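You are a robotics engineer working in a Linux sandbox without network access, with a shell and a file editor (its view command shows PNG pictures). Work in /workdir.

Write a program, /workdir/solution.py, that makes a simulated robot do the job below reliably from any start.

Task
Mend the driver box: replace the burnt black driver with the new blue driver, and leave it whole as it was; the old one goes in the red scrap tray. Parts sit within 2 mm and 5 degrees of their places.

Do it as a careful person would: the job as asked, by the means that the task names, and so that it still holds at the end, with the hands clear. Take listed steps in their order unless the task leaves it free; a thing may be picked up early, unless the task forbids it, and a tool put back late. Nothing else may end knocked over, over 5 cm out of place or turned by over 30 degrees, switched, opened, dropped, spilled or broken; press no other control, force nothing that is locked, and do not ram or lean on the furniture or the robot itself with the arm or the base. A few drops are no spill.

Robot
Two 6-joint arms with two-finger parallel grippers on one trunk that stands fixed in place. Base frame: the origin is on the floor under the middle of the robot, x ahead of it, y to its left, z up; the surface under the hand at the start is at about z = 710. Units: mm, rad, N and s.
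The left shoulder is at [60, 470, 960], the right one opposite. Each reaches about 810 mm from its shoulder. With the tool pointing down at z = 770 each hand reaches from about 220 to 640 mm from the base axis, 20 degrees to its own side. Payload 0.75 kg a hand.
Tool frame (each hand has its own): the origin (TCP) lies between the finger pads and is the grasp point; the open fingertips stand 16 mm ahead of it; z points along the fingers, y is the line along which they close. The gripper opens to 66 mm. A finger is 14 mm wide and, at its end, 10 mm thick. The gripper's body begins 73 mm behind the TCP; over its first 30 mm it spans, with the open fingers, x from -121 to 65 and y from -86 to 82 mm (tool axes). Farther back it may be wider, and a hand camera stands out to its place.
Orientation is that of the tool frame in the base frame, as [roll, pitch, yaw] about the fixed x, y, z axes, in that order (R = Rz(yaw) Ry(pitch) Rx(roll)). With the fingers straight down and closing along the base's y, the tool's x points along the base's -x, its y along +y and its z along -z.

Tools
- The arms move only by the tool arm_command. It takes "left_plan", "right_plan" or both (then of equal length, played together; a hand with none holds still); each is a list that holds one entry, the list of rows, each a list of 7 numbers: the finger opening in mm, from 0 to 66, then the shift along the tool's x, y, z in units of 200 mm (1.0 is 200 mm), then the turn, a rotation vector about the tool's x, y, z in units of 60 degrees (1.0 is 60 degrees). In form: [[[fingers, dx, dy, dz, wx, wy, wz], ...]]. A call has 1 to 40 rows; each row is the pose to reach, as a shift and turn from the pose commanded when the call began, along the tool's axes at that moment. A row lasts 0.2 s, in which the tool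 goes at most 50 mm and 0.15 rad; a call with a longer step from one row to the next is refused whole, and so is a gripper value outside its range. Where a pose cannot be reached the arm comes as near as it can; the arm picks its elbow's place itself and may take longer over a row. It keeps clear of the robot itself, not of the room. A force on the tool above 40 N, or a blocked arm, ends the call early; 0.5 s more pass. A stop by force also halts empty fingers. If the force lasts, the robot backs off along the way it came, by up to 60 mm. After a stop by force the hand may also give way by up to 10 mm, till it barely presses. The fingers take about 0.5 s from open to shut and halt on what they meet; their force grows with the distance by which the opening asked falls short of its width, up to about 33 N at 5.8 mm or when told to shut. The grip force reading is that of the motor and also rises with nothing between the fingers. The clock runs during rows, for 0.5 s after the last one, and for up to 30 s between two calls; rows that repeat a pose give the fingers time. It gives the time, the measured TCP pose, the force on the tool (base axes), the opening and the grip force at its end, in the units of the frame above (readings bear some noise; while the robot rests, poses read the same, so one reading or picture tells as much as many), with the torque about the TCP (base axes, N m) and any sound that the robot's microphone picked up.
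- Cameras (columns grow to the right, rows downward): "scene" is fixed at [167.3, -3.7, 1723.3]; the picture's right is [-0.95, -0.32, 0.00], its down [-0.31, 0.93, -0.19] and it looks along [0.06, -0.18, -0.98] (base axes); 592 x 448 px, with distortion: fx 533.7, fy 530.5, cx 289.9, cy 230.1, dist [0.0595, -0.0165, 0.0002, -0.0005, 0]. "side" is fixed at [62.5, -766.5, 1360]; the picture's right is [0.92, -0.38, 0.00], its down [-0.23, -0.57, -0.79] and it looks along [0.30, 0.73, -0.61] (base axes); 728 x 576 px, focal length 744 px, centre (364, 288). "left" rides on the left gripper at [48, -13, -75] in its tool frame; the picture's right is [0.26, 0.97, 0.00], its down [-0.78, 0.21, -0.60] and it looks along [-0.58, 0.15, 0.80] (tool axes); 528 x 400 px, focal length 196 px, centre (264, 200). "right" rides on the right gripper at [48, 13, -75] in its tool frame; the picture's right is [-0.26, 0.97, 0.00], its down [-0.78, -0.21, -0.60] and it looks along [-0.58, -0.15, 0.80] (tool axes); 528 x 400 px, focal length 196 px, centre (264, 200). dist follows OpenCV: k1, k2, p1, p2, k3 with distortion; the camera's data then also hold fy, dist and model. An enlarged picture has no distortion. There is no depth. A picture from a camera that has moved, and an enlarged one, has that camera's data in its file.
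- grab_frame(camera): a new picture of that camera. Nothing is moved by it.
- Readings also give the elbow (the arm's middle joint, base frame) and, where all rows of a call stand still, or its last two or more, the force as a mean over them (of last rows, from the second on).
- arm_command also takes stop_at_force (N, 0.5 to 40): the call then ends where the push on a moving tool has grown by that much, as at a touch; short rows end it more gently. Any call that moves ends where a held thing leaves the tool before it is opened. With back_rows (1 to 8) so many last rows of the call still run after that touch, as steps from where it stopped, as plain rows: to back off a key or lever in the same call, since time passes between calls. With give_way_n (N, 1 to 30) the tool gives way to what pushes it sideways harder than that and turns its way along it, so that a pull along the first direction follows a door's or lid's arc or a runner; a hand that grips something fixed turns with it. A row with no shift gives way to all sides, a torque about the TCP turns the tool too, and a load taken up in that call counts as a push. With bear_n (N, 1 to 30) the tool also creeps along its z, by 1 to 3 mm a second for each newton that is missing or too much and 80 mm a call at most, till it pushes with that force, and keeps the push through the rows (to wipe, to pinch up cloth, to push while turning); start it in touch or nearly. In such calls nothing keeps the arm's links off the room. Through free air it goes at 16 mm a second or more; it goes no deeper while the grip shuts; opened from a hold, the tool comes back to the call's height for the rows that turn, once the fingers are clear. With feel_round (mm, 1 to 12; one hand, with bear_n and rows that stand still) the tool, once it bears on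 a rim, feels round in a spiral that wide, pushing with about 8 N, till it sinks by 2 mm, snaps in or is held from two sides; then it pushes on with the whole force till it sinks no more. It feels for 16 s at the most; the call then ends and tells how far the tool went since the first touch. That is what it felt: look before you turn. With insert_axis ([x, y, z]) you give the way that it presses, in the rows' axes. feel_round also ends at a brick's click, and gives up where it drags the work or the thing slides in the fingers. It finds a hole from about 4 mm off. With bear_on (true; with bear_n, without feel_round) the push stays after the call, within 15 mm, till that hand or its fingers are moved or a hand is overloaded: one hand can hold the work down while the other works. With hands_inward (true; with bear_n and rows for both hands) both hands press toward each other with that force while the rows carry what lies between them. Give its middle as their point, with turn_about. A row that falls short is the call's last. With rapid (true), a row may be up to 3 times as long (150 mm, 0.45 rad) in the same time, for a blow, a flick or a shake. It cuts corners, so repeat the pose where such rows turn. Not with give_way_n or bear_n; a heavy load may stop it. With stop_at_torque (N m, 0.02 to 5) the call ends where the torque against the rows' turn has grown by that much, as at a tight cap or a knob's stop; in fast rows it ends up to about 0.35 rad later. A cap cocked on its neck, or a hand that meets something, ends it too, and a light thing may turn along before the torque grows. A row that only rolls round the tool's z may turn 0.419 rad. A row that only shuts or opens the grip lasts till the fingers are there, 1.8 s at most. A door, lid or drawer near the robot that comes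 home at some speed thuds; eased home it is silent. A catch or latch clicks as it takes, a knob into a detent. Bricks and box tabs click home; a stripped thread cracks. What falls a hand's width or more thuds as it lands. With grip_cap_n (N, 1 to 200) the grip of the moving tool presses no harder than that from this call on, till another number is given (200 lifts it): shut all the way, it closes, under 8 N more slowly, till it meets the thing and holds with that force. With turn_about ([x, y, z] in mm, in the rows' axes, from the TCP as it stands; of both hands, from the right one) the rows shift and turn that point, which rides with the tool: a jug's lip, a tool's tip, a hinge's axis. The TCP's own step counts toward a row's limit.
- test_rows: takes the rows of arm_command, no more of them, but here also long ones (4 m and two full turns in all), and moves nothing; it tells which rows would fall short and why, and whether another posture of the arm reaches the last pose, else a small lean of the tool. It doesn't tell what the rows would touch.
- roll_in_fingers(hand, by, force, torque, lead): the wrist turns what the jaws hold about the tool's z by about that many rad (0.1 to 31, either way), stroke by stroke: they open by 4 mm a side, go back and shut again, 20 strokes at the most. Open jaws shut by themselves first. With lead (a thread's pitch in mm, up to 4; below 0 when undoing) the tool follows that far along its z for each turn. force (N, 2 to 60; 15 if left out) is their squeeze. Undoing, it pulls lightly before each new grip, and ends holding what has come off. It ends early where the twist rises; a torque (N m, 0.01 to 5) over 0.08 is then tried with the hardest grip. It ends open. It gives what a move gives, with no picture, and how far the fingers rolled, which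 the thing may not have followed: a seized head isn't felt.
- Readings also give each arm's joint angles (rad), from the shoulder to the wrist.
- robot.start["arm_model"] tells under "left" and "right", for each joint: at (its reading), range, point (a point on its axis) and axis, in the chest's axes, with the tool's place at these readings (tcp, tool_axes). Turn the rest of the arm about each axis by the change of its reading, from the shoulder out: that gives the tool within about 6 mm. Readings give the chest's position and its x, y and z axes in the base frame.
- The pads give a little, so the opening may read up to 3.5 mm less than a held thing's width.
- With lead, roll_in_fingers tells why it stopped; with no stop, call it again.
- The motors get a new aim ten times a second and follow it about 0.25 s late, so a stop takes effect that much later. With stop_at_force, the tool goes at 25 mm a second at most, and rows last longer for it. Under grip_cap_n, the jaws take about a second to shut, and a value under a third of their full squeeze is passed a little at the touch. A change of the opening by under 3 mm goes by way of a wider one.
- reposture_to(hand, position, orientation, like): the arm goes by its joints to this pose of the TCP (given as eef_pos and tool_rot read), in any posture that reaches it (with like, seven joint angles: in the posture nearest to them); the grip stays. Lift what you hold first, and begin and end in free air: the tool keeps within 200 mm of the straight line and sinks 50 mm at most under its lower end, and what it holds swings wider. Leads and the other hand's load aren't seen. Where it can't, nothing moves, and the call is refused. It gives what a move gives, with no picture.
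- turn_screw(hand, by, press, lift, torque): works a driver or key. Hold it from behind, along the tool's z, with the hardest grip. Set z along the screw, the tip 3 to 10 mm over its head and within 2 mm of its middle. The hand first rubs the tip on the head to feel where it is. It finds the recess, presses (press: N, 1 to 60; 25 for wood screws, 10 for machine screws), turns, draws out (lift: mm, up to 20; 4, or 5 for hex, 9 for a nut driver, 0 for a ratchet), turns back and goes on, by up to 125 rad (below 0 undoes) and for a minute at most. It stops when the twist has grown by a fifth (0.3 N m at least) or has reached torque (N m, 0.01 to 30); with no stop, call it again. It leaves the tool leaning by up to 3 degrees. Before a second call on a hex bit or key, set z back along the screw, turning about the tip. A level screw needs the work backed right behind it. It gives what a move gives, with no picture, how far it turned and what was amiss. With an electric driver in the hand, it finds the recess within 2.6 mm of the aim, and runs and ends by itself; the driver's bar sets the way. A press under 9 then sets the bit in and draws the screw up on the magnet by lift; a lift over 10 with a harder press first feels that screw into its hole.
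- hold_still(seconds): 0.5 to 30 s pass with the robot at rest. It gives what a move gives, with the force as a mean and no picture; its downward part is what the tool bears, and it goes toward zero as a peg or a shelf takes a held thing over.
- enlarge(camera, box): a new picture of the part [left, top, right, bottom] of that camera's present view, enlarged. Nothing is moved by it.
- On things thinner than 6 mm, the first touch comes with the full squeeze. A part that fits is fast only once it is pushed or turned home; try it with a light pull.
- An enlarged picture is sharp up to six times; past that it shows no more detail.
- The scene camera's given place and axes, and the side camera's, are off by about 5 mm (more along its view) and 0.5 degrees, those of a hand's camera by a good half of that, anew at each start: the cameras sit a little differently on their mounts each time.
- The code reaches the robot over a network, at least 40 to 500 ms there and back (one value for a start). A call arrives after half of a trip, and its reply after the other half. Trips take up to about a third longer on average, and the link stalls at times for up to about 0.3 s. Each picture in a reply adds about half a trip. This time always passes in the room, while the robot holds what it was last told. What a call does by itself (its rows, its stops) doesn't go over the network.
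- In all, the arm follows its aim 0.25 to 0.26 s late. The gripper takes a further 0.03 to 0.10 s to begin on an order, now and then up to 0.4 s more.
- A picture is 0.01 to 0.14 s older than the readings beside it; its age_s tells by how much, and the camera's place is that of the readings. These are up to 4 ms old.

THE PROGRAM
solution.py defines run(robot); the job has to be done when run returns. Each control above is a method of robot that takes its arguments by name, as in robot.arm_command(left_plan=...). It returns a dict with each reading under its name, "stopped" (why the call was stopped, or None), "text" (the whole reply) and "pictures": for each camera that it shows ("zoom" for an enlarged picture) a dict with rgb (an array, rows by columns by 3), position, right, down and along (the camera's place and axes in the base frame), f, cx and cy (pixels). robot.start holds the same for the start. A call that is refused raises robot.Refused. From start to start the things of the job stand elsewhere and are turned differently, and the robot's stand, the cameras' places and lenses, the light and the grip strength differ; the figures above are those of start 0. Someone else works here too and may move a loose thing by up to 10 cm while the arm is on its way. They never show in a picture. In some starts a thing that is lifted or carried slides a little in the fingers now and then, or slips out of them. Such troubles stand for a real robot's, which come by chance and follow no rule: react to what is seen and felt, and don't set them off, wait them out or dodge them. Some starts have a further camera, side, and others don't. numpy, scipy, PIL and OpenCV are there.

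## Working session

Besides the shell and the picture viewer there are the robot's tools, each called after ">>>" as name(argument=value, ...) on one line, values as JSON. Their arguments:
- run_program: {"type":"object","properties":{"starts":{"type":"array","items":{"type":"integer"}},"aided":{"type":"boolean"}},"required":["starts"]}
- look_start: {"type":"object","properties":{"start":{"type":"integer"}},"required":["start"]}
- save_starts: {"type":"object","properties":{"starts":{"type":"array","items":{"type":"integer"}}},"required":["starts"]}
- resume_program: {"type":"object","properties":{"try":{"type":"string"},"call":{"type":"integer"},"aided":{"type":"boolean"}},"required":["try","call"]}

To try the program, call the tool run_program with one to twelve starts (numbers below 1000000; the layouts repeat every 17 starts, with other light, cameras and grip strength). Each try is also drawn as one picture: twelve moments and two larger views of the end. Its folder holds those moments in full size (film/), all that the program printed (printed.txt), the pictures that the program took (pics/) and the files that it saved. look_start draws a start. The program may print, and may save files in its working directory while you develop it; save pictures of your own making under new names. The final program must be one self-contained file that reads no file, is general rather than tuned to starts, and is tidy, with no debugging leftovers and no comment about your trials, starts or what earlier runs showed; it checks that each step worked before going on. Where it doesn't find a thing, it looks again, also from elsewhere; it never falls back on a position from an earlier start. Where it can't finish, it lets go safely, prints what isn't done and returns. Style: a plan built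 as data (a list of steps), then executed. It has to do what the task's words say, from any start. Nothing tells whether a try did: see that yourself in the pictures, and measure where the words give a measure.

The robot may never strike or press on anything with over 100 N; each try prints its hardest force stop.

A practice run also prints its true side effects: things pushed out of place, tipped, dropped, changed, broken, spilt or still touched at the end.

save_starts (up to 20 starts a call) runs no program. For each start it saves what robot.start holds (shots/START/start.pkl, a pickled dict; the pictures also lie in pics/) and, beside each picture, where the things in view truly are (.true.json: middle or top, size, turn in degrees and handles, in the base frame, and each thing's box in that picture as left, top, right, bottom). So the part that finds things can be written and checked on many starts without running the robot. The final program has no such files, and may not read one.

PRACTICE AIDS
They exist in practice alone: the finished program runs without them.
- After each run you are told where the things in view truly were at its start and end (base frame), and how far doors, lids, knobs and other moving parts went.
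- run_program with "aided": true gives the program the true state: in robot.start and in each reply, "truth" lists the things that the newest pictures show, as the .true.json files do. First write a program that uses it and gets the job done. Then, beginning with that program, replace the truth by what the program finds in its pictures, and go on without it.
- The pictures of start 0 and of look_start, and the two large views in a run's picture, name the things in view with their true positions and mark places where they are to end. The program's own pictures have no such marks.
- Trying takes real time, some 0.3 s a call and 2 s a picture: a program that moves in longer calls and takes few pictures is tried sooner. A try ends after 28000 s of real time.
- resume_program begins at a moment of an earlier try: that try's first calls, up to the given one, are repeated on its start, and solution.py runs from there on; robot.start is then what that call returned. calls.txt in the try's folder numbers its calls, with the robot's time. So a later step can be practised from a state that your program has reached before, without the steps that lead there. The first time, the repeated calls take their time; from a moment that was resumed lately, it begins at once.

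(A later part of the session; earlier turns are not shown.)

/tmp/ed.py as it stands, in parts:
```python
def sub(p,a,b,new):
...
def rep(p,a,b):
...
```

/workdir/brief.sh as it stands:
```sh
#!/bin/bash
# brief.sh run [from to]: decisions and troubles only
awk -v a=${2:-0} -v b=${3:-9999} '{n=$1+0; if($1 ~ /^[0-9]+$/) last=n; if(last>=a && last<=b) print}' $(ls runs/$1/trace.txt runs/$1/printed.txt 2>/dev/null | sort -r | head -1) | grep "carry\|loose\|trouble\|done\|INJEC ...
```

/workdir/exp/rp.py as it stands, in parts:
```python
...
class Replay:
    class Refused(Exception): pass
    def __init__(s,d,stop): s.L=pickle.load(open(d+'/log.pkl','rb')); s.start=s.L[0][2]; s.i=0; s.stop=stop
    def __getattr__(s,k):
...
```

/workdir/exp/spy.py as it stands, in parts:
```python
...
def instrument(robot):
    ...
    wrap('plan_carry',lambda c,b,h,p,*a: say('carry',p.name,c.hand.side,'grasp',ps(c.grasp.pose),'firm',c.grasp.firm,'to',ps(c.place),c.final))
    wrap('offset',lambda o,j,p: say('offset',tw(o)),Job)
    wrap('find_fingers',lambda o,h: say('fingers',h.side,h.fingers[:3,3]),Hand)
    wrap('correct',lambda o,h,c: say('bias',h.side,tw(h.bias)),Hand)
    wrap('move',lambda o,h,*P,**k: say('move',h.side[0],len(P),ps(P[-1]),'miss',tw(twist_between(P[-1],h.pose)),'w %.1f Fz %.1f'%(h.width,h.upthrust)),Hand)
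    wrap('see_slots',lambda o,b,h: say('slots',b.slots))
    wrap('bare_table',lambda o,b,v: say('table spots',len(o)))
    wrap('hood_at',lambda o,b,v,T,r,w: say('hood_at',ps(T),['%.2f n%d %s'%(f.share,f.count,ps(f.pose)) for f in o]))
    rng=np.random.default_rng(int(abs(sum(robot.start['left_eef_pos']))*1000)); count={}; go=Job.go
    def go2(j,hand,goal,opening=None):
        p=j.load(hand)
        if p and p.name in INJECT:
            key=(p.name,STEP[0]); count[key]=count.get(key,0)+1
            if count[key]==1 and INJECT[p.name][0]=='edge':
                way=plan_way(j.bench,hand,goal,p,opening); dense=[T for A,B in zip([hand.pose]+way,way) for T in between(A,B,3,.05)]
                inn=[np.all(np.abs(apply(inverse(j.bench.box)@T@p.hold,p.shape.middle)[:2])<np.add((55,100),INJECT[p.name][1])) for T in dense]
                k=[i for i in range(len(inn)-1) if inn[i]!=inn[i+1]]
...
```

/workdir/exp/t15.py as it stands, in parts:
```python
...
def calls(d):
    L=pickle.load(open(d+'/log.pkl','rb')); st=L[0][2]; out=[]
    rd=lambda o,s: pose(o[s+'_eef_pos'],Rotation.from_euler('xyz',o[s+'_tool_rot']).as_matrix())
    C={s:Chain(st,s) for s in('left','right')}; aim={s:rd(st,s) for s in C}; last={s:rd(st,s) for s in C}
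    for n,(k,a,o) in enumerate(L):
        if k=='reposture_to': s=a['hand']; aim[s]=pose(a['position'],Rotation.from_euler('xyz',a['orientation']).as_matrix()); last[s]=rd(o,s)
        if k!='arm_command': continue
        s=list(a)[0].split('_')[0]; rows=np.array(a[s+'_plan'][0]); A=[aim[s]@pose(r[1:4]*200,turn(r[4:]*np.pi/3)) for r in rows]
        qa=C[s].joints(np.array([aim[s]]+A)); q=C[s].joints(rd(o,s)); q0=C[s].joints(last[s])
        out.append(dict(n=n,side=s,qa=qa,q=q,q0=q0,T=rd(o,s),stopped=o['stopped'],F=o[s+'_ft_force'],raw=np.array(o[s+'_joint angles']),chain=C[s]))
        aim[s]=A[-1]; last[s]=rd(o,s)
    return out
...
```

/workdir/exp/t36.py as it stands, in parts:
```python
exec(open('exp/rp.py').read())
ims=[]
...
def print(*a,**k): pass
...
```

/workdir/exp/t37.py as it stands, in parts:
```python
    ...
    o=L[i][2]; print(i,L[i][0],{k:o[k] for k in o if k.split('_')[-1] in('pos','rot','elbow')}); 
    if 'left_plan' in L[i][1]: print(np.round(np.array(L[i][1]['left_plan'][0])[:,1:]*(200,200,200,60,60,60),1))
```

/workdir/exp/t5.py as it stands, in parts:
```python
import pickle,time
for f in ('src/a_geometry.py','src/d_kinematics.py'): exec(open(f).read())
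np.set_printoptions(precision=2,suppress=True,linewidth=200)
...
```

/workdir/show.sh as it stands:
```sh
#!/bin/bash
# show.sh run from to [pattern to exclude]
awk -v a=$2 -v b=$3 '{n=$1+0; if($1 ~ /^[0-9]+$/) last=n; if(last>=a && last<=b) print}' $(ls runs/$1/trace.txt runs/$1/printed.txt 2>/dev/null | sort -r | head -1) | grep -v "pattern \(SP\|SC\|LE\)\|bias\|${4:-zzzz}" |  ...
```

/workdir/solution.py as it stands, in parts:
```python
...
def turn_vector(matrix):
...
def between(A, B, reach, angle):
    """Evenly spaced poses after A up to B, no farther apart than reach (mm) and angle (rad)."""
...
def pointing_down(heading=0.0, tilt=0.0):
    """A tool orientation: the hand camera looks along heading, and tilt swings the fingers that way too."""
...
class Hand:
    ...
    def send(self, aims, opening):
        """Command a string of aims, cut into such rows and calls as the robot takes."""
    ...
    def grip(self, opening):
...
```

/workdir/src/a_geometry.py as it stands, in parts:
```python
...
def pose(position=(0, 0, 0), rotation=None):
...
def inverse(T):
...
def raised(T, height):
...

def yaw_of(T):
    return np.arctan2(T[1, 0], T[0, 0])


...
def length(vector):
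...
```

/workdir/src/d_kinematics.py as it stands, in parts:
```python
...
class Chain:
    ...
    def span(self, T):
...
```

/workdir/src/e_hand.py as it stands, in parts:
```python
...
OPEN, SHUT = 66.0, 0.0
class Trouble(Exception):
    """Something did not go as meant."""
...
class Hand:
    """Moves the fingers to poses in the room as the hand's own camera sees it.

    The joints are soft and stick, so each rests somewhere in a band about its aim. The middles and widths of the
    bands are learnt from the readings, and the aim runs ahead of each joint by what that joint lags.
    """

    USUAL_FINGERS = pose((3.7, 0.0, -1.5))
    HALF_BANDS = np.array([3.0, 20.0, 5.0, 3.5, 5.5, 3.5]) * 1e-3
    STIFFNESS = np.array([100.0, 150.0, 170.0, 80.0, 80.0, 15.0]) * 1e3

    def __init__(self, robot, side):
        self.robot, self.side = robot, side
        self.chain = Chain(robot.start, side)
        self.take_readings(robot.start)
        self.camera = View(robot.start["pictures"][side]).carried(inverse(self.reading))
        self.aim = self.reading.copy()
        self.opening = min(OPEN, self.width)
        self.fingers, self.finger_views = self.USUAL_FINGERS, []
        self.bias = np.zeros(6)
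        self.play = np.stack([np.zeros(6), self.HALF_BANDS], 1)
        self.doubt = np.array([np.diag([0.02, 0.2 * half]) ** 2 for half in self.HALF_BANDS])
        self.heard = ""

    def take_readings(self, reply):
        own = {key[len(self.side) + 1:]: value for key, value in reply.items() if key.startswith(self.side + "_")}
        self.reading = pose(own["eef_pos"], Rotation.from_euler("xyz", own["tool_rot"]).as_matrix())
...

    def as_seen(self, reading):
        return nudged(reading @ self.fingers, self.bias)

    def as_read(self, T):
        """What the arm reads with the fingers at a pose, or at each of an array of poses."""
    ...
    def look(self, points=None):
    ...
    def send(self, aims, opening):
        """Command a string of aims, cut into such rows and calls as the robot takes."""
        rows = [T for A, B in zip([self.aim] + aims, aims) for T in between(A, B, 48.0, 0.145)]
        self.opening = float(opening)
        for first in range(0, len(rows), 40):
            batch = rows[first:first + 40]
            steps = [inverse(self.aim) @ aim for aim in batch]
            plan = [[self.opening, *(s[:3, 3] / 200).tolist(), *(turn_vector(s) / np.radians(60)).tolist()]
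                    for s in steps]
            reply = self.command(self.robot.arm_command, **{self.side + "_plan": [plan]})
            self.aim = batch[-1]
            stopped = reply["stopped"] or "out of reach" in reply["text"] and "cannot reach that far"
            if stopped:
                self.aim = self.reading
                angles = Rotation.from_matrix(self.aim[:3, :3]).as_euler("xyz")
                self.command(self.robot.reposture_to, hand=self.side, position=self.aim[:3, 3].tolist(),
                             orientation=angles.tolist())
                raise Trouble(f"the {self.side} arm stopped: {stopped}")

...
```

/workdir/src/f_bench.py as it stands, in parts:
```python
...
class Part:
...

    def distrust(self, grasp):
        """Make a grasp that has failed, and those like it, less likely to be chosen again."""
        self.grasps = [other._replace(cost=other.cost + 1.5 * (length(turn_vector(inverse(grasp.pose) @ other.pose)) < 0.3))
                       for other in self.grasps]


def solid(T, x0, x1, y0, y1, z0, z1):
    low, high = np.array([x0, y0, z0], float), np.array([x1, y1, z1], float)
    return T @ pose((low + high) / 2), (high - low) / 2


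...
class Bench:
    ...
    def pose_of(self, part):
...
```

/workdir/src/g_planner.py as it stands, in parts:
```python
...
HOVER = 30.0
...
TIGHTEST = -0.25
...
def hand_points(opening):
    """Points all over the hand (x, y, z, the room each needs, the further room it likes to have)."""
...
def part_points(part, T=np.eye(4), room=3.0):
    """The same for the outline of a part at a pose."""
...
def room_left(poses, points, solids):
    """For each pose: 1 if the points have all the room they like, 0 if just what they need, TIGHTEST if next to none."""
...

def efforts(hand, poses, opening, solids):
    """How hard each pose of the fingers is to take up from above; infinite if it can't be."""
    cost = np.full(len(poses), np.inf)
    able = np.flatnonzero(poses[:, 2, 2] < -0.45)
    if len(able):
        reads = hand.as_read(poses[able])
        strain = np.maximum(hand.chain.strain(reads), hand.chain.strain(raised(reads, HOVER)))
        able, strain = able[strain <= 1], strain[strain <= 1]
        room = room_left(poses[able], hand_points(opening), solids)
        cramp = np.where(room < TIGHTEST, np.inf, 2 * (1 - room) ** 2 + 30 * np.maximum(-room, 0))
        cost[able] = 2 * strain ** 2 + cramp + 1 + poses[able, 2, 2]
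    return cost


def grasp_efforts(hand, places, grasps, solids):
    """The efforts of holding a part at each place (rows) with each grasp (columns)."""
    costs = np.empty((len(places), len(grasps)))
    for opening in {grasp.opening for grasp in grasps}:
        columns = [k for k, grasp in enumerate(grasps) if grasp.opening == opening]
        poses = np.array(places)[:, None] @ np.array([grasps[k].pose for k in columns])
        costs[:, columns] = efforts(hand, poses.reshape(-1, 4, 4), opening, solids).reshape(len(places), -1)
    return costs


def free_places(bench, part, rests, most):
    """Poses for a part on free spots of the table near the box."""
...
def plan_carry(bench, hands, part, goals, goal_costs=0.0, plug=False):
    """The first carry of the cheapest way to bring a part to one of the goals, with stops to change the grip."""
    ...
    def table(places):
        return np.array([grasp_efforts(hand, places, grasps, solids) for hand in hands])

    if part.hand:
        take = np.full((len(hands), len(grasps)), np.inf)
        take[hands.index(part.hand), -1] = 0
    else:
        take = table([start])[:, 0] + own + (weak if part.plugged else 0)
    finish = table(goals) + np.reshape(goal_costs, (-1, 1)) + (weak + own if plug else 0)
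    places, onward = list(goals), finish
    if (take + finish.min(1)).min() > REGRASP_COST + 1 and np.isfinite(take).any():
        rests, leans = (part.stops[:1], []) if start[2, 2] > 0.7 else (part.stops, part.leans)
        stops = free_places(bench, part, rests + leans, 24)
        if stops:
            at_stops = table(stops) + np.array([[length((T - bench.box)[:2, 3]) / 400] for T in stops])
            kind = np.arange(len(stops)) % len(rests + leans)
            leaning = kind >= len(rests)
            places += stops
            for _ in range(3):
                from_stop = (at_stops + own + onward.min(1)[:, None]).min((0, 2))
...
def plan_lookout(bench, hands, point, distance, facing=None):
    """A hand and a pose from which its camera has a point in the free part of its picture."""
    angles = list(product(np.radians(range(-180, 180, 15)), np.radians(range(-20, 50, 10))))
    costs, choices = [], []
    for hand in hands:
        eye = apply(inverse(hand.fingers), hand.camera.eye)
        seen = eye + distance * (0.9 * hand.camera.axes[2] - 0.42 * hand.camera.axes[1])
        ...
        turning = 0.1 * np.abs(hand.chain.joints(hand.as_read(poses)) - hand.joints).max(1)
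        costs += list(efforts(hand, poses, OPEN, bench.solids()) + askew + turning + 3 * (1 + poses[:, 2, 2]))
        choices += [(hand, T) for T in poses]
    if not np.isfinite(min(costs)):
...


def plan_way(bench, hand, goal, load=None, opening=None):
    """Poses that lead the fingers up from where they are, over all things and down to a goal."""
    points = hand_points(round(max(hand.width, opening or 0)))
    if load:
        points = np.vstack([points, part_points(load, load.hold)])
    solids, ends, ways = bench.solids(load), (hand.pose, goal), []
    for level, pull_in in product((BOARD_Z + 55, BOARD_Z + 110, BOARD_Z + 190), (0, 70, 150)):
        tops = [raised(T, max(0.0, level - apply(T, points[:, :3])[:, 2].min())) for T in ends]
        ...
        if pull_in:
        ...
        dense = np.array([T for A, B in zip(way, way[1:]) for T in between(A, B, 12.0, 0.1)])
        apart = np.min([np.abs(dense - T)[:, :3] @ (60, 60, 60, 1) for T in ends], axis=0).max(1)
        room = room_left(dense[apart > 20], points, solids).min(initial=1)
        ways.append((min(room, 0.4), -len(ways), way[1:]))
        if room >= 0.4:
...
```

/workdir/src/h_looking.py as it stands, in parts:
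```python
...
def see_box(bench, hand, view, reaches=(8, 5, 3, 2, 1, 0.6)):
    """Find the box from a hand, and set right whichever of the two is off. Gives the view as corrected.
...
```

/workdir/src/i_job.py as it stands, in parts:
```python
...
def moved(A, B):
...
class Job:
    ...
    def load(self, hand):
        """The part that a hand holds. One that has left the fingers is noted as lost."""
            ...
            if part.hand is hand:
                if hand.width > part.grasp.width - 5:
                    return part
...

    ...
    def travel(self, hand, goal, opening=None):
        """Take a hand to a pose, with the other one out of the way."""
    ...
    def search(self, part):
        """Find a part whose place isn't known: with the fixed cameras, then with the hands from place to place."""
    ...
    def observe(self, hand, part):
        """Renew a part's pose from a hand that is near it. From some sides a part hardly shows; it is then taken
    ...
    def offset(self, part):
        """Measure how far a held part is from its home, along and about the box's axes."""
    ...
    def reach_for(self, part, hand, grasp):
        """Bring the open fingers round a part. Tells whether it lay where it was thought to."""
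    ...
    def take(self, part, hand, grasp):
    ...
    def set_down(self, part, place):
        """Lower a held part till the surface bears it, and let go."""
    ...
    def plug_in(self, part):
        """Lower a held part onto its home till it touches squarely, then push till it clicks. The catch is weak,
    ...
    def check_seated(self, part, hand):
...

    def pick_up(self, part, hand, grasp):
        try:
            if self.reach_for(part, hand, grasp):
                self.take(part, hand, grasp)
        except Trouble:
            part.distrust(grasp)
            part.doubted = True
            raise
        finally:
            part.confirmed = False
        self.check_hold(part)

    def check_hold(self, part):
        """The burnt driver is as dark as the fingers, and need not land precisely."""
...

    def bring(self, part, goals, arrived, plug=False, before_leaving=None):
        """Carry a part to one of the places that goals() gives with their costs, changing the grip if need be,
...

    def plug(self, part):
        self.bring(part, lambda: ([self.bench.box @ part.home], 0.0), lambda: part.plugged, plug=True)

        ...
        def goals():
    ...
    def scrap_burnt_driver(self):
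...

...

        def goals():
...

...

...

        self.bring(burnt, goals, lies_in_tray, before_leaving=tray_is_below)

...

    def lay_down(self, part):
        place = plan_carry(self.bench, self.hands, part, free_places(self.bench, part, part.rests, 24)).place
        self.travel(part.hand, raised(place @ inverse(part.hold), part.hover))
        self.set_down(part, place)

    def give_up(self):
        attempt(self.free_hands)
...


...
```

```bash
cd /workdir && python - <<'EOF'
exec(open('exp/ed.py').read())
G='src/g_planner.py'
rep('src/a_geometry.py','''def yaw_of(T):''','''def apart(poses, T):
    """Roughly how far things of a hand's size at some poses are from one at another."""
    return (np.abs(poses - T)[:, :3] @ (60, 60, 60, 1)).max(1)


def yaw_of(T):''')
rep(G,'''        apart = np.min([np.abs(dense - T)[:, :3] @ (60, 60, 60, 1) for T in ends], axis=0).max(1)
        room = room_left(dense[apart > 20], points, solids).min(initial=1)
''','''        room = room_left(dense[np.minimum(*(apart(dense, T) for T in ends)) > 20], points, solids).min(initial=1)
''')
sub(G,'def efforts(','def grasp_efforts','''def own_platform(hand):
    """The robot keeps a hand off its platform by that hand's readings."""
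    return solid(pose(hand.bias[:3]), -500, 185, -999, 999, 0, 835)


def efforts(hand, poses, points, solids):
    """How hard each pose of the fingers is to take up from above; infinite if it can't be."""
    cost = np.full(len(poses), np.inf)
    able = np.flatnonzero(poses[:, 2, 2] < -0.45)
    if len(able):
        reads = hand.as_read(poses[able])
        strain = np.maximum(hand.chain.strain(reads), hand.chain.strain(raised(reads, HOVER)))
        able, strain = able[strain <= 1], strain[strain <= 1]
        room = room_left(poses[able], points, solids + [own_platform(hand)])
        cramp = np.where(room < TIGHTEST, np.inf, 2 * (1 - room) ** 2 + 30 * np.maximum(-room, 0))
        cost[able] = 2 * strain ** 2 + cramp + 1 + poses[able, 2, 2]
    return cost + 2.5 * sum(apart(poses, T) < 25 for T in hand.misgivings)


def pressing_efforts(hand, place, grasps):
    """An arm that is nearly stretched gives way too much to press a part home well."""
    spans = hand.chain.span(hand.as_read(place @ np.array([grasp.pose for grasp in grasps])))
    return 0.4 * np.maximum(np.linalg.norm(spans, axis=-1) + 40 - hand.chain.upper_arm - hand.chain.forearm, 0)


''')
rep(G,'''efforts(hand, poses.reshape(-1, 4, 4), opening, solids).reshape(len(places), -1)''','''efforts(hand, poses.reshape(-1, 4, 4), hand_points(opening), solids).reshape(len(places), -1)''')
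rep(G,'''efforts(hand, poses, OPEN, bench.solids())''','''efforts(hand, poses, hand_points(OPEN), bench.solids())''')
rep(G,'''    finish = table(goals) + np.reshape(goal_costs, (-1, 1)) + (weak + own if plug else 0)
''','''    finish = table(goals) + np.reshape(goal_costs, (-1, 1))
    if plug:
        finish += weak + own + [[pressing_efforts(hand, goal, grasps) for goal in goals] for hand in hands]
''')
rep(G,'''def plan_way(bench, hand, goal, load=None, opening=None):
    """Poses that lead the fingers up from where they are, over all things and down to a goal."""
    points = hand_points(round(max(hand.width, opening or 0)))
    if load:
        points = np.vstack([points, part_points(load, load.hold)])
    solids, ends, ways = bench.solids(load), (hand.pose, goal), []
''','''def loaded_points(opening, load):
    points = hand_points(round(opening))
    return np.vstack([points, part_points(load, load.hold)]) if load else points


def plan_sidestep(bench, load, above):
    """A pose beside a given one, from which a hand's camera sees past its load what is below that one."""
    hand = load.hand
    poses = np.array([above @ pose((0, hand.camera.eye[1] + aside, 0)) for aside in (-75, 75, -45, 45, 0)])
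    costs = efforts(hand, poses, loaded_points(hand.width, load), bench.solids(load)) + (0, 0, 3, 3, 9)
    return poses[costs.argmin()] if np.isfinite(costs.min()) else above


def plan_way(bench, hand, goal, load=None, opening=None):
    """Poses that lead the fingers up from where they are, over all things and down to a goal."""
    points = loaded_points(max(hand.width, opening or 0), load)
    solids, ends, ways = bench.solids(load) + [own_platform(hand)], (hand.pose, goal), []
''')
sub('src/f_bench.py','''
    def distrust(self, grasp):''','''

def solid(''','')
rep('src/e_hand.py','''        self.heard = ""

    def take_readings''','''        self.heard = ""
        self.misgivings = []

    def take_readings''')
rep('src/e_hand.py','''    bands are learnt from the readings, and the aim runs ahead of each joint by what that joint lags.
''','''    bands are learnt from the readings, and the aim runs ahead of each joint by what that joint lags.
    misgivings are poses at which something has failed, and which are therefore chosen less readily.
''')
J='src/i_job.py'
sub(J,'    def pick_up(','    def check_hold','''    def pick_up(self, part, hand, grasp):
        try:
            if self.reach_for(part, hand, grasp):
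                self.take(part, hand, grasp)
        except Trouble:
            part.doubted = True
            raise
        finally:
            part.confirmed = False
        self.check_hold(part)

''')
sub(J,'    def bring(','    def plug(self','''    def put_away(self, part, place, may_leave=None):
        hand = part.hand
        self.travel(hand, raised(place @ inverse(part.hold), part.hover))
        if not may_leave or may_leave(hand):
            self.check_hold(part)
            self.set_down(part, place)
            self.observe(hand, part)

    def put_home(self, part):
        """The hood hides the box from the hand that holds it, so that hand first looks from beside it."""
        bench, hand = self.bench, part.hand

        def above():
            return raised(bench.box @ part.home @ inverse(part.hold), part.hover)

        if part is bench.hood:
            self.travel(hand, plan_sidestep(bench, part, above()))
            see_box(bench, hand, hand.look(), (16, 12, 8, 5, 3, 2, 1, 0.6))
        self.travel(hand, above())
        expected = bench.box
        self.offset(part)
        if not moved(expected, bench.box):
            self.plug_in(part)
            self.check_seated(part, hand)

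    def bring(self, part, goals, arrived, plug=False, may_leave=None):
        """Carry a part to one of the places that goals() gives with their costs, changing the grip if need be,
        till arrived() says that it is there."""
        bench = self.bench
        for _ in range(16):
            if part.missing:
                self.search(part)
            if not part.hand and arrived():
                return
            hand, grasp, place, final = plan_carry(bench, self.hands, part, *goals(), plug)
            held, target = part.hand, (place if part.hand else bench.pose_of(part)) @ grasp.pose
            try:
                if not held:
                    self.pick_up(part, hand, grasp)
                elif final and plug:
                    self.put_home(part)
                else:
                    self.put_away(part, place, final and may_leave)
            except Trouble:
                if not held or hand.holds(grasp):
                    hand.misgivings.append(target)
                raise
        raise Trouble(f"the {part.name} does not get to its place")

''')
rep(J,'before_leaving=tray_is_below','may_leave=tray_is_below')
rep(J,'if hand.width > part.grasp.width - 5:','if hand.holds(part.grasp):')
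rep('src/e_hand.py','''    def as_seen(self''','''    def holds(self, grasp):
        return self.width > grasp.width - 5

    def as_seen(self''')
sub(J,'    def lay_down(','    def give_up','''    def lay_down(self, part):
        places = free_places(self.bench, part, part.rests, 24)
        self.put_away(part, plan_carry(self.bench, self.hands, part, places).place)

''')
EOF
grep -n "distrust\|before_leaving" src/*; ./mk.sh; python exp/t12.py 0 4 16 13 6| cut -c1-130
```

```text
2074 solution.py
start 0 True
    hood r head   90 tilt   0 firm 1 -> [ 430. -245.] yaw    0 up 1.0 final 1 | dip margins 0.54 0.57 w48 tilts 0 0 strain 0.00 0.
    burnt r head    0 tilt  10 firm 1 -> [ 267. -245.] yaw    0 up 1.0 final 1 | dip margins 0.53 0.76 w13 tilts 10 10 strain 0.00
    new d r head    0 tilt -25 firm 1 -> [305. -79.] yaw    0 up 1.0 final 1 | dip margins 0.13 0.65 w13 tilts -25 -25 strain 0.59
    hood r head   90 tilt   0 firm 1 -> [305. -60.] yaw    0 up 1.0 final 1 | dip margins 0.57 0.54 w48 tilts 0 0 strain 0.00 0.00
    2.5s
start 4 True
    hood r head   90 tilt   0 firm 1 -> [ 395. -175.] yaw  -30 up 1.0 final 1 | dip margins 0.41 0.53 w48 tilts 0 0 strain 0.00 0.
    burnt r head    0 tilt   5 firm 1 -> [ 267. -195.] yaw    0 up 1.0 final 1 | dip margins 0.44 0.72 w13 tilts 5 5 strain 0.00 0
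    new d l head -180 tilt   0 firm 1 -> [305. -29.] yaw    0 up 1.0 final 1 | dip margins 0.62 0.30 w13 tilts 0 0 strain 0.09 0.2
    hood r head   90 tilt   0 firm 1 -> [305. -10.] yaw    0 up 1.0 final 1 | dip margins 0.53 0.41 w48 tilts 0 0 strain 0.00 0.00
    2.4s
start 16 True
    hood r head   90 tilt   0 firm 1 -> [ 430. -175.] yaw    0 up 1.0 final 1 | dip margins 0.54 0.47 w48 tilts 0 0 strain 0.00 0.
    burnt r head    0 tilt  10 firm 1 -> [ 267. -245.] yaw    0 up 1.0 final 1 | dip margins 0.53 0.76 w13 tilts 10 10 strain 0.00
    new d r head    0 tilt -20 firm 1 -> [305. -79.] yaw    0 up 1.0 final 1 | dip margins 0.06 0.65 w13 tilts -20 -20 strain 0.85
    hood r head   90 tilt   0 firm 1 -> [305. -60.] yaw    0 up 1.0 final 1 | dip margins 0.47 0.54 w48 tilts 0 0 strain 0.00 0.00
    2.1s
start 13 False
    hood r head  -90 tilt   0 firm 1 -> [ 535. -315.] yaw    0 up 1.0 final 1 | dip margins 0.38 0.41 w48 tilts 0 0 strain 0.00 0.
    burnt r head    0 tilt   0 firm 1 -> [ 417. -295.] yaw    0 up 1.0 final 1 | dip margins 0.41 0.64 w13 tilts 0 0 strain 0.00 0
    new d l head -180 tilt -30 firm 1 -> [360. -70.] yaw  150 up 1.0 final 0 | dip margins 0.05 0.25 w13 tilts -30 -30 strain 0.91
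    new d r head    0 tilt   0 firm 1 -> [ 455. -129.] yaw    0 up 1.0 final 1 | dip margins 0.40 0.41 w13 tilts 0 0 strain 0.00 0
    hood r head  -90 tilt   0 firm 1 -> [ 455. -110.] yaw    0 up 1.0 final 1 | dip margins 0.41 0.38 w48 tilts 0 0 strain 0.00 0.
    4.2s
start 6 False
    hood l head   90 tilt  10 firm 1 -> [360. 175.] yaw    0 up 1.0 final 1 | dip margins 0.29 0.64 w48 tilts 10 10 strain 0.30 0.
    burnt r head -180 tilt  30 firm 1 -> [ 393. -175.] yaw  -30 up 1.0 final 1 | dip margins 0.18 0.52 w13 tilts 30 30 strain 0.57
    new d l head  -90 tilt -100 firm 0 -> [535. 163.] yaw  180 up -0.2 final 0 | dip margins 0.26 0.18 w24 tilts -0 -0 strain 0.00
    new d l head  -90 tilt -60 firm 0 -> [535. 178.] yaw    0 up 1.0 final 0 | dip margins 0.25 0.25 w24 tilts 40 -45 strain 0.22 
    new d l head -180 tilt  15 firm 1 -> [455.  21.] yaw    0 up 1.0 final 1 | dip margins 0.35 0.25 w13 tilts 15 15 strain 0.00 0
    hood l head   90 tilt  10 firm 1 -> [455.  40.] yaw    0 up 1.0 final 1 | dip margins 0.64 0.29 w48 tilts 10 10 strain 0.39 0.
    18.7s
```

```bash
cd /workdir; rm -rf /tmp/src_026; cp -r src /tmp/src_026
```

```text
(no output)
```

>>> run_program(starts=[117,119,120,121,123,135], aided=true)

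```text
start 117: the program ran to its end; ended at 337 s after 145 calls; force stops 0; side effects: none; picture: runs/026_start117/film.png
truly, at the start (base frame, mm): blue driver middle [355.0, -3.0, 768.0], turned -90.0 degrees; blue driver middle [355.0, -41.0, 768.0], turned -90.0 degrees; blue driver middle [460.0, 126.0, 722.0], turned -84.0 degrees; blue driver middle [355.0, -117.0, 768.0], turned -90.0 degrees; white slotted hood middle [355.0, -60.0, 770.0], turned -90.0 degrees; burnt black driver middle [355.0, -79.0, 768.0], turned -90.0 degrees; red scrap tray top [305.0, -260.0, 714.0], turned -90.0 degrees; green spares tray middle [305.0, 130.0, 714.0], turned -90.0 degrees; red scrap tray middle [305.0, -260.0, 722.0], turned -90.0 degrees; stepper driver box middle [355.0, -60.0, 736.0], turned -90.0 degrees; leaflet middle [607.0, 49.0, 843.0], turned -93.0 degrees
truly, at the end (base frame, mm): blue driver middle [355.0, -3.0, 768.0], turned -90.0 degrees; blue driver middle [355.0, -41.0, 768.0], turned -90.0 degrees; blue driver middle [355.0, -79.0, 767.0], turned -90.0 degrees; blue driver middle [355.0, -117.0, 768.0], turned -90.0 degrees; white slotted hood middle [355.0, -60.0, 770.0], turned -90.0 degrees; burnt black driver middle [306.0, -258.0, 726.0], turned -90.0 degrees; red scrap tray top [305.0, -260.0, 714.0], turned -90.0 degrees; red scrap tray middle [305.0, -260.0, 722.0], turned -90.0 degrees; green spares tray middle [305.0, 130.0, 714.0], turned -90.0 degrees; stepper driver box middle [355.0, -60.0, 736.0], turned -90.0 degrees
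trouble: the box is not where it was
calls 145 pics 51 robot time 336.6 real 417 cpu 64

start 119: the program ran to its end; ended at 264 s after 129 calls; force stops 0; side effects: none; picture: runs/026_start119/film.png
truly, at the start (base frame, mm): blue driver middle [305.0, -3.0, 768.0], turned -90.0 degrees; blue driver middle [305.0, -41.0, 768.0], turned -90.0 degrees; blue driver middle [299.0, 138.0, 726.0], turned -18.0 degrees; blue driver middle [305.0, -117.0, 768.0], turned -90.0 degrees; white slotted hood middle [305.0, -60.0, 770.0], turned -90.0 degrees; burnt black driver middle [305.0, -79.0, 768.0], turned -90.0 degrees; red scrap tray top [255.0, -260.0, 714.0], turned -90.0 degrees; leaflet middle [590.0, -185.0, 843.0], turned -75.0 degrees; red scrap tray middle [255.0, -260.0, 722.0], turned -90.0 degrees; stepper driver box middle [305.0, -60.0, 736.0], turned -90.0 degrees; green spares tray middle [267.0, 122.0, 714.0], turned -114.0 degrees
truly, at the end (base frame, mm): blue driver middle [305.0, -3.0, 768.0], turned -90.0 degrees; blue driver middle [305.0, -41.0, 768.0], turned -90.0 degrees; blue driver middle [305.0, -79.0, 767.0], turned -90.0 degrees; blue driver middle [305.0, -117.0, 768.0], turned -90.0 degrees; white slotted hood middle [305.0, -60.0, 770.0], turned -90.0 degrees; burnt black driver middle [252.0, -261.0, 726.0], turned -90.0 degrees; red scrap tray top [255.0, -260.0, 714.0], turned -90.0 degrees; red scrap tray middle [255.0, -260.0, 722.0], turned -90.0 degrees; leaflet middle [590.0, -185.0, 843.0], turned -75.0 degrees; green spares tray middle [267.0, 122.0, 714.0], turned -114.0 degrees; stepper driver box middle [305.0, -60.0, 736.0], turned -90.0 degrees
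calls 129 pics 46 robot time 264.0 real 349 cpu 67

start 120: the program ran to its end; ended at 326 s after 124 calls; force stops 0; side effects: none; picture: runs/026_start120/film.png
truly, at the start (base frame, mm): blue driver middle [455.0, -3.0, 768.0], turned -90.0 degrees; blue driver middle [455.0, -41.0, 768.0], turned -90.0 degrees; blue driver middle [554.0, -67.0, 722.0], turned 93.0 degrees; blue driver middle [455.0, -117.0, 768.0], turned -90.0 degrees; white slotted hood middle [455.0, -60.0, 770.0], turned -90.0 degrees; burnt black driver middle [455.0, -79.0, 768.0], turned -90.0 degrees; red scrap tray top [405.0, -260.0, 714.0], turned -90.0 degrees; green spares tray middle [405.0, 130.0, 714.0], turned -90.0 degrees; red scrap tray middle [405.0, -260.0, 722.0], turned -90.0 degrees; stepper driver box middle [455.0, -60.0, 736.0], turned -90.0 degrees; leaflet middle [745.0, -3.0, 843.0], turned -74.0 degrees
truly, at the end (base frame, mm): blue driver middle [455.0, -3.0, 768.0], turned -90.0 degrees; blue driver middle [455.0, -41.0, 768.0], turned -90.0 degrees; blue driver middle [455.0, -79.0, 767.0], turned -90.0 degrees; blue driver middle [455.0, -117.0, 768.0], turned -90.0 degrees; white slotted hood middle [455.0, -60.0, 770.0], turned -90.0 degrees; burnt black driver middle [399.0, -259.0, 726.0], turned -90.0 degrees; red scrap tray top [405.0, -260.0, 714.0], turned -90.0 degrees; red scrap tray middle [405.0, -260.0, 722.0], turned -90.0 degrees; green spares tray middle [405.0, 130.0, 714.0], turned -90.0 degrees; stepper driver box middle [455.0, -60.0, 736.0], turned -90.0 degrees
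calls 124 pics 45 robot time 325.5 real 389 cpu 75

start 121: the program ran to its end; ended at 262 s after 117 calls; force stops 0; side effects: none; picture: runs/026_start121/film.png
truly, at the start (base frame, mm): blue driver middle [355.0, 47.0, 768.0], turned -90.0 degrees; blue driver middle [355.0, 9.0, 768.0], turned -90.0 degrees; blue driver middle [481.0, -77.0, 722.0], turned 46.0 degrees; blue driver middle [355.0, -67.0, 768.0], turned -90.0 degrees; white slotted hood middle [355.0, -10.0, 770.0], turned -90.0 degrees; burnt black driver middle [355.0, -29.0, 768.0], turned -90.0 degrees; red scrap tray top [305.0, -210.0, 714.0], turned -90.0 degrees; red scrap tray middle [305.0, -210.0, 722.0], turned -90.0 degrees; stepper driver box middle [355.0, -10.0, 736.0], turned -90.0 degrees; leaflet middle [660.0, -89.0, 843.0], turned -92.0 degrees; green spares tray middle [305.0, 180.0, 714.0], turned -90.0 degrees
truly, at the end (base frame, mm): blue driver middle [355.0, 47.0, 768.0], turned -90.0 degrees; blue driver middle [355.0, 9.0, 768.0], turned -90.0 degrees; blue driver middle [355.0, -29.0, 767.0], turned -90.0 degrees; blue driver middle [355.0, -67.0, 768.0], turned -90.0 degrees; white slotted hood middle [355.0, -10.0, 770.0], turned -90.0 degrees; burnt black driver middle [309.0, -206.0, 726.0], turned -90.0 degrees; red scrap tray top [305.0, -210.0, 714.0], turned -90.0 degrees; red scrap tray middle [305.0, -210.0, 722.0], turned -90.0 degrees; green spares tray middle [305.0, 180.0, 714.0], turned -90.0 degrees; stepper driver box middle [355.0, -10.0, 736.0], turned -90.0 degrees
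trouble: the left arm stopped: stopped in row 16 (left hand): the held thing left the tool; the commanded pose is now the measured one
trouble: the hood slipped out of the fingers
calls 117 pics 43 robot time 262.2 real 331 cpu 61

start 123: the program ran to its end; ended at 475 s after 204 calls; force stops 0; side effects: none; picture: runs/026_start123/film.png
truly, at the start (base frame, mm): blue driver middle [305.0, 47.0, 768.0], turned -90.0 degrees; blue driver middle [305.0, 9.0, 768.0], turned -90.0 degrees; blue driver middle [348.0, 173.0, 726.0], turned -99.0 degrees; blue driver middle [305.0, -67.0, 768.0], turned -90.0 degrees; white slotted hood middle [305.0, -10.0, 770.0], turned -90.0 degrees; burnt black driver middle [305.0, -29.0, 768.0], turned -90.0 degrees; red scrap tray top [255.0, -210.0, 714.0], turned -90.0 degrees; green spares tray middle [348.0, 173.0, 714.0], turned -99.0 degrees; stepper driver box middle [305.0, -10.0, 736.0], turned -90.0 degrees; red scrap tray middle [255.0, -210.0, 722.0], turned -90.0 degrees; leaflet middle [631.0, -90.0, 843.0], turned -108.0 degrees
truly, at the end (base frame, mm): blue driver middle [305.0, 47.0, 768.0], turned -90.0 degrees; blue driver middle [305.0, 9.0, 768.0], turned -90.0 degrees; blue driver middle [305.0, -29.0, 767.0], turned -90.0 degrees; blue driver middle [305.0, -67.0, 768.0], turned -90.0 degrees; white slotted hood middle [305.0, -10.0, 770.0], turned -90.0 degrees; burnt black driver middle [260.0, -208.0, 726.0], turned -91.0 degrees; red scrap tray top [255.0, -210.0, 714.0], turned -90.0 degrees; red scrap tray middle [255.0, -210.0, 722.0], turned -90.0 degrees; green spares tray middle [348.0, 173.0, 714.0], turned -99.0 degrees; stepper driver box middle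 [305.0, -10.0, 736.0], turned -90.0 degrees
trouble: the right arm stopped: stopped in row 14 (right hand): the held thing left the tool; the commanded pose is now the measured one
trouble: the hood slipped out of the fingers
trouble: the left arm stopped: cannot reach that far
trouble: the left arm stopped: cannot reach that far
trouble: the right arm stopped: stopped in row 5 (right hand): the held thing left the tool; the commanded pose is now the measured one
trouble: the hood slipped out of the fingers
calls 204 pics 72 robot time 474.6 real 580 cpu 92

start 135: the program ran to its end; ended at 255 s after 121 calls; force stops 0; side effects: none; picture: runs/026_start135/film.png
truly, at the start (base frame, mm): blue driver middle [305.0, -3.0, 768.0], turned -90.0 degrees; blue driver middle [305.0, -41.0, 768.0], turned -90.0 degrees; blue driver middle [338.0, 117.0, 722.0], turned -21.0 degrees; blue driver middle [305.0, -117.0, 768.0], turned -90.0 degrees; white slotted hood middle [305.0, -60.0, 770.0], turned -90.0 degrees; burnt black driver middle [305.0, -79.0, 768.0], turned -90.0 degrees; red scrap tray top [255.0, -260.0, 714.0], turned -90.0 degrees; stepper driver box middle [305.0, -60.0, 736.0], turned -90.0 degrees; green spares tray middle [255.0, 130.0, 714.0], turned -90.0 degrees; leaflet middle [595.0, 6.0, 843.0], turned -87.0 degrees; red scrap tray middle [255.0, -260.0, 722.0], turned -90.0 degrees
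truly, at the end (base frame, mm): blue driver middle [305.0, -3.0, 768.0], turned -90.0 degrees; blue driver middle [305.0, -41.0, 768.0], turned -90.0 degrees; blue driver middle [305.0, -79.0, 767.0], turned -90.0 degrees; blue driver middle [305.0, -117.0, 768.0], turned -90.0 degrees; white slotted hood middle [305.0, -60.0, 770.0], turned -90.0 degrees; burnt black driver middle [257.0, -257.0, 726.0], turned -90.0 degrees; red scrap tray top [255.0, -260.0, 714.0], turned -90.0 degrees; red scrap tray middle [255.0, -260.0, 722.0], turned -90.0 degrees; green spares tray middle [255.0, 130.0, 714.0], turned -90.0 degrees; stepper driver box middle [305.0, -60.0, 736.0], turned -90.0 degrees
calls 121 pics 43 robot time 254.7 real 333 cpu 65
```

```bash
cd /workdir && cat > heard.sh <<'EOF'
#!/bin/bash
# heard.sh 026 : sequence of sounds per run
for d in runs/$1_*; do echo -n "$d: "; grep -h "heard\|seated\|^done" $d/trace.txt | sed "s/.*heard: //; s/'.*//; s/.*seated fit \([0-9.]*\).*/<\1>/; s/done: \(....\).*/|/" | tr '\n' ' '; echo; done
EOF
chmod +x heard.sh; ./heard.sh 026; ./brief.sh 026_start117 0 150 'box fit' | grep -B6 -A8 trouble; echo; for s in 117 119 120 121 135; do grep -A6 "carry hood" runs/026_start$s/trace.txt | tail -7 | grep "box fit\|move"; done
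```

```text
runs/026_start117: | pop | | pop | snap <0.77> | snap | | 
runs/026_start119: | pop | | pop | snap <0.90> | snap | | 
runs/026_start120: | pop | | pop | snap <0.86> | snap | | 
runs/026_start121: | pop | | pop | snap <0.89> | snap | | 
runs/026_start123: | pop | | pop | snap <0.86> | snap | | 
runs/026_start135: | pop | | pop | snap <0.92> | snap | | 
107 243.8 loose hood right True (425 -267 710 y1 t0) [([431.0, -272.0, 727.0], 1.0, 0)]
112 252.1 carry hood right grasp (-0 -0 33 y-90 t180) firm True to (353 -53 752 y-1 t0) True
114 257.5 box fit 0.75 204 [0.7 -5.8 2.5 | -0.6 -0.7 0.4]
116 261.2 box fit 1.00 30 [-0.5 0.7 0.1 | 0.0 0.0 -0.0]
118 264.4 box fit 0.97 29 [-0.2 0.8 0.1 | 0.0 0.0 0.0]
120 267.4 box fit 0.46 28 [0.1 -0.7 -0.1 | -0.0 -0.0 0.1]
trouble: the box is not where it was
125 279.7 box fit 0.93 169 [0.8 1.4 -0.8 | 0.2 -0.2 0.0]
125 279.7 box fit 0.17 37 [-4.4 1.2 0.1 | -0.0 0.0 0.4]
125 279.7 box fit 0.27 64 [-7.3 2.9 0.4 | -0.0 0.0 4.2]
125 279.7 box fit 0.93 169 [0.2 -0.1 -0.7 | 0.2 -0.2 0.0]
127 287.0 box fit 0.81 145 [0.9 -0.5 -1.8 | -0.3 -0.6 0.0]
127 287.0 carry hood right grasp (-0 -0 33 y-90 t180) firm True to (353 -53 752 y-1 t0) True
130 302.1 box fit 0.79 214 [0.8 -1.4 -0.3 | -0.1 -0.0 -0.0]
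132 305.7 box fit 1.00 31 [-0.9 1.0 0.2 | 0.1 0.0 0.0]

  128 296.3 move l 23 (300 340 1020 y130 t155) miss [0.6 0.5 6.7 | -1.3 -1.3 -0.1] w 66.0 Fz 2.2
  129 302.1 move r 22 (266 -52 830 y-91 t180) miss [-2.5 -4.7 -9.7 | -1.7 0.0 0.2] w 47.0 Fz 1.5
  130 302.1 box fit 0.79 214 [0.8 -1.4 -0.3 | -0.1 -0.0 -0.0]
  131 305.7 move r 7 (353 -53 830 y-91 t180) miss [1.2 -1.2 -0.8 | -0.4 0.5 -0.1] w 47.0 Fz 0.4
  116 238.3 move r 8 (350 -64 831 y-90 t180) miss [0.6 -2.8 -2.7 | -0.4 -0.2 0.1] w 47.2 Fz 0.6
  117 238.3 box fit 0.73 104 [-0.4 -1.5 -0.6 | -0.1 -0.2 0.0]
  118 241.2 move r 6 (288 -64 830 y-90 t180) miss [-0.2 1.3 0.2 | -0.1 -0.1 -0.1] w 47.2 Fz 1.5
  111 291.4 move r 12 (399 -64 831 y90 t175) miss [0.6 -1.4 -0.6 | -0.3 -0.5 -0.0] w 47.3 Fz 1.4
  112 291.4 box fit 0.74 171 [1.2 -0.5 -0.5 | 1.2 0.7 -0.1]
  113 295.5 move r 7 (461 -65 831 y90 t175) miss [0.1 0.5 -1.1 | -0.1 0.2 0.4] w 47.3 Fz 0.2
  101 225.0 move l 13 (273 -13 831 y90 t175) miss [-0.5 0.1 -2.4 | 0.0 -0.1 -0.3] w 47.4 Fz 0.5
  102 225.0 box fit 0.82 281 [1.1 -5.5 1.4 | 0.4 -0.1 0.1]
  103 228.4 move l 8 (361 -13 831 y90 t175) miss [-1.3 3.0 -2.8 | 0.6 0.8 0.4] w 47.4 Fz 0.9
  105 224.0 move r 13 (365 -65 831 y-90 t175) miss [0.2 -2.5 -5.1 | -0.6 0.1 -0.1] w 47.5 Fz 1.3
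  106 224.0 box fit 0.74 112 [4.3 -2.9 -3.5 | 0.0 -1.3 -1.4]
  107 227.3 move r 7 (303 -64 831 y-90 t175) miss [0.0 0.2 -2.5 | -0.2 -0.2 0.2] w 47.5 Fz 0.9
```

```bash
cd /workdir && ./brief.sh 026_start123 0 250 | head -70; grep -h "reach" runs/026_start123/calls.txt | cut -c1-200
```

```text
19  51.0 loose new driver scene True (354 168 714 y-10 t0) [([348.0, 173.0, 726.0], -9.0, 0)]
done: find the box, the trays and the new driver
19  51.0 carry hood right grasp (0 0 34 y90 t180) firm True to (415 -189 710 y180 t0) True
[27] ['heard: pop'] None
29  74.3 carry hood right grasp (0 -0 32 y90 t180) firm True to (415 -189 710 y180 t0) True
[30] [] stopped in row 14 (right hand): the held thing left the tool; the commanded pose is now the measured one
trouble: the right arm stopped: stopped in row 14 (right hand): the held thing left the tool; the commanded pose is now the measured one
trouble: the hood slipped out of the fingers
37  92.0 loose hood scene True (423 -188 710 y-179 t0) [([418.0, -184.0, 727.0], 1.0, 0)]
done: take the hood off and set it down
done: find the burnt driver
45 118.7 carry burnt driver right grasp (3 0 31 y180 t170) firm True to (260 -210 714 y0 t0) True
[55] ['heard: pop'] None
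56 137.5 carry burnt driver right grasp (3 0 31 y180 t170) firm True to (260 -210 714 y0 t0) True
64 151.4 loose burnt driver right True (263 -215 714 y1 t0) [([260.0, -208.0, 726.0], -1.0, 0)]
done: put the burnt driver in the scrap tray
64 151.4 carry new driver left grasp (0 0 31 y-0 t175) firm True to (310 -33 755 y-0 t0) True
68 166.6 loose new driver left True (349 170 714 y-11 t0) [([348.0, 173.0, 726.0], -9.0, 0)]
70 169.2 loose new driver left True (348 170 714 y-11 t0) [([348.0, 173.0, 726.0], -9.0, 0)]
75 176.9 carry new driver left grasp (-3 0 29 y-0 t175) firm True to (310 -33 755 y-0 t0) True
trouble: the left arm stopped: cannot reach that far
100 221.6 carry new driver left grasp (-5 -0 28 y0 t170) firm True to (310 -34 755 y-0 t0) True
trouble: the left arm stopped: cannot reach that far
126 280.8 carry new driver left grasp (-4 -0 30 y1 t174) firm True to (415 90 710 y90 t0) False
135 307.8 loose new driver left True (416 89 710 y90 t0) [([412.0, 96.0, 722.0], 91.0, 0)]
135 307.8 carry new driver left grasp (-1 0 31 y180 t170) firm True to (310 -34 755 y-0 t0) True
137 316.8 loose new driver left True (415 93 710 y91 t0) [([412.0, 96.0, 722.0], 91.0, 0)]
139 319.4 loose new driver left True (415 94 710 y90 t0) [([412.0, 96.0, 722.0], 91.0, 0)]
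144 327.3 carry new driver left grasp (-0 -0 30 y-180 t170) firm True to (310 -34 755 y-0 t0) True
[151] ['heard: snap'] None
done: plug the new driver in
155 349.0 carry hood right grasp (0 0 34 y90 t180) firm True to (310 -15 752 y180 t0) True
158 362.8 loose hood right True (422 -187 710 y-177 t0) [([418.0, -184.0, 727.0], 1.0, 0)]
160 365.6 loose hood right True (421 -186 710 y-177 t0) [([418.0, -184.0, 727.0], 1.0, 0)]
[164] [] stopped in row 5 (right hand): the held thing left the tool; the commanded pose is now the measured one
trouble: the right arm stopped: stopped in row 5 (right hand): the held thing left the tool; the commanded pose is now the measured one
trouble: the hood slipped out of the fingers
171 385.1 loose hood scene True (420 -191 710 y-179 t0) [([415.0, -187.0, 727.0], 2.0, 0)]
178 406.2 carry hood right grasp (0 1 34 y-90 t175) firm True to (310 -15 752 y180 t0) True
180 418.2 loose hood right True (418 -184 710 y-177 t0) [([415.0, -187.0, 727.0], 2.0, 0)]
182 420.9 loose hood right True (419 -183 710 y-177 t0) [([415.0, -187.0, 727.0], 2.0, 0)]
187 428.7 carry hood right grasp (-0 1 33 y-90 t175) firm True to (310 -15 752 y180 t0) True
[199] ['heard: snap'] None
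done: put the hood back
done: move the hands clear
calls 204 pics 72 robot time 474.6 real 580 cpu 92
```

```bash
cd /workdir && ./show.sh 026_start123 76 92 'driver fits\|box fit'; cat > exp/t35.py <<'EOF'
exec(open('exp/rp.py').read())
L=pickle.load(open(sys.argv[1]+'/log.pkl','rb'))
for i,(k,a,o) in enumerate(L):
    if i and not isinstance(o,str) and 'out of reach' in o['text']: 
        side='left' if 'left_plan' in a else 'right'; H=Hand(type('R',(),{'start':L[0][2]})(),side)
        print(i,[l for l in o['text'].splitlines() if 'reach' in l], len(a[side+'_plan'][0]))
        H.take_readings(o); print(H.joints, H.chain.strain(H.reading), length(H.chain.span(H.reading)), o[side+'_eef_pos'], o[side+'_ft_force'])
        for j in (i-1,i):
            if side+'_plan' in L[j][1]: print(np.round(np.array(L[j][1][side+'_plan'][0])[-1,1:]*(200,200,200,60,60,60),1))
EOF
python exp/t35.py runs/026_start123
```

```text
   76 182.2 move l 15 (307 -33 824 y-0 t175) miss [-2.1 1.0 -4.1 | 0.6 0.3 -0.1] w 11.8 Fz 1.2
   77 182.2 hold True [1.6 -0.1 2.1 | -0.4 5.1 -0.5]
   77 182.2 offset [-3.9 -2.3 38.8 | 0.7 6.3 0.3]
   78 184.9 move l 1 (306 -34 799 y0 t170) miss [-0.4 -0.1 -4.4 | 0.2 0.0 -0.1] w 11.8 Fz -2.6
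   79 184.9 hold True [1.6 -0.1 2.3 | -0.5 5.8 -0.5]
   79 184.9 offset [-2.7 -1.2 11.2 | -0.3 0.8 -0.2]
   80 187.1 move l 1 (306 -34 788 y0 t169) miss [1.6 -0.1 3.8 | -0.2 -0.3 0.0] w 11.8 Fz 3.0
   81 187.1 hold True [1.6 -0.0 2.7 | -0.5 6.1 -0.6]
   81 187.1 offset [-0.1 -1.4 7.7 | -0.1 -0.1 -0.2]
   82 189.6 move l 1 (306 -33 798 y0 t169) miss [0.3 2.0 -0.3 | 0.4 0.1 0.3] w 11.8 Fz -2.8
   83 191.1 move l 1 (306 -33 787 y0 t169) miss [-0.1 4.5 -1.0 | 0.6 0.1 0.2] w 11.8 Fz 1.1
   84 191.1 hold True [1.6 -0.1 2.4 | -0.4 5.6 -0.6]
   84 191.1 offset [-1.4 4.2 2.4 | 0.8 -0.5 0.2]
   85 193.5 move l 1 (307 -35 799 y1 t169) miss [0.3 0.8 -0.0 | 0.2 0.1 0.0] w 11.8 Fz -3.5
   86 195.0 move l 1 (307 -35 788 y1 t169) miss [1.3 -0.1 2.6 | -0.2 0.0 0.2] w 11.8 Fz 2.0
   87 195.0 hold True [1.5 -0.1 2.5 | -0.5 6.1 -0.5]
   87 195.0 offset [0.5 -2.6 7.0 | -0.2 0.4 0.3]
   88 197.4 move l 1 (306 -33 798 y0 t169) miss [1.2 -1.2 -0.3 | 0.1 -0.1 -0.1] w 11.8 Fz -2.8
   89 198.9 move l 1 (306 -33 787 y0 t169) miss [1.3 0.0 2.7 | -0.2 -0.3 0.0] w 11.8 Fz 2.4
   90 198.9 hold True [2.0 -0.1 2.3 | -0.5 5.3 -0.3]
   90 198.9 offset [1.1 -0.6 6.6 | -0.1 -1.2 0.2]
trouble: the left arm stopped: cannot reach that far
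91 ["left hand out of reach, approached as far as the arm can: row 10 (row 10: the arm would meet the robot's body; short by 5.0 mm and 0.017 rad)"] 11
[-1.19 -0.47  0.89  0.25  1.15  1.94] 0.1255570055970736 546.3890671519304 [304.1, -22.7, 780.6] [-4.1, 7.3, 15.0]
[-8.5 -4.  22.3  1.9 -1.9  0.7]
118 ["left hand out of reach, approached as far as the arm can: row 6 (row 6: the arm would meet the robot's body; short by 3.0 mm and 0.0 rad)"] 7
[-1.17 -0.44  0.83  0.15  1.22  2.  ] 0.2809769779788601 554.4709057157833 [302.5, -22.6, 780.2] [-5.3, 11.3, 23.7]
[-9.2 -5.7 25.3  2.5 -1.2  0.2]
[-4.2 -3.6 12.4  1.3 -0.8  0.2]
```

```bash
cd /workdir && cat > exp/e_body.py <<'EOF'
import re
def run(robot):
    h=Hand(robot,'left'); r=Hand(robot,'right')
    def rows(way,op): return [[op,*(s[:3,3]/200).tolist(),*(turn_vector(s)/np.radians(60)).tolist()] for s in [inverse(h.aim)@W for W in way]]
    def probe(tag,op):
        res=[]
        for x,y,tilt in product((290,305,320,340),(-70,-25),(5,10,15)):
            T=pose((x,y,830),pointing_down(0.03,np.radians(tilt)))
            way=[raised(T,-d) for d in range(0,121,4)]
            t=robot.test_rows(left_plan=[rows(way,op)])['text']; m=re.search(r'\(row (\d+): ([^;]*);',t)
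            if m: res.append((x,y,tilt,830-4*(int(m.group(1))-1),m.group(2)[-12:]))
        print(tag,op,res)
    h.send([pose((305,-25,840),pointing_down(0,.17))],66); probe('start',66.)
    r.send([pose((300,-340,1020),pointing_down(np.radians(50),np.radians(25)))],66); probe('parked',66.)
    h.grip(12); probe('parked',12.)
    for z in 800,780,760,745:
        o=robot.arm_command(left_plan=[rows(between(h.aim,pose((318,-27,z),pointing_down(.03,.17)),2.5,.02),12.)]); h.aim=pose((318,-27,z),pointing_down(.03,.17)); print(z,o['left_eef_pos'],[l for l in o['text'].splitlines() if 'reach' in l])
EOF
cat src/[a-e]_*.py exp/e_body.py > solution.py
```

```text
(no output)
```

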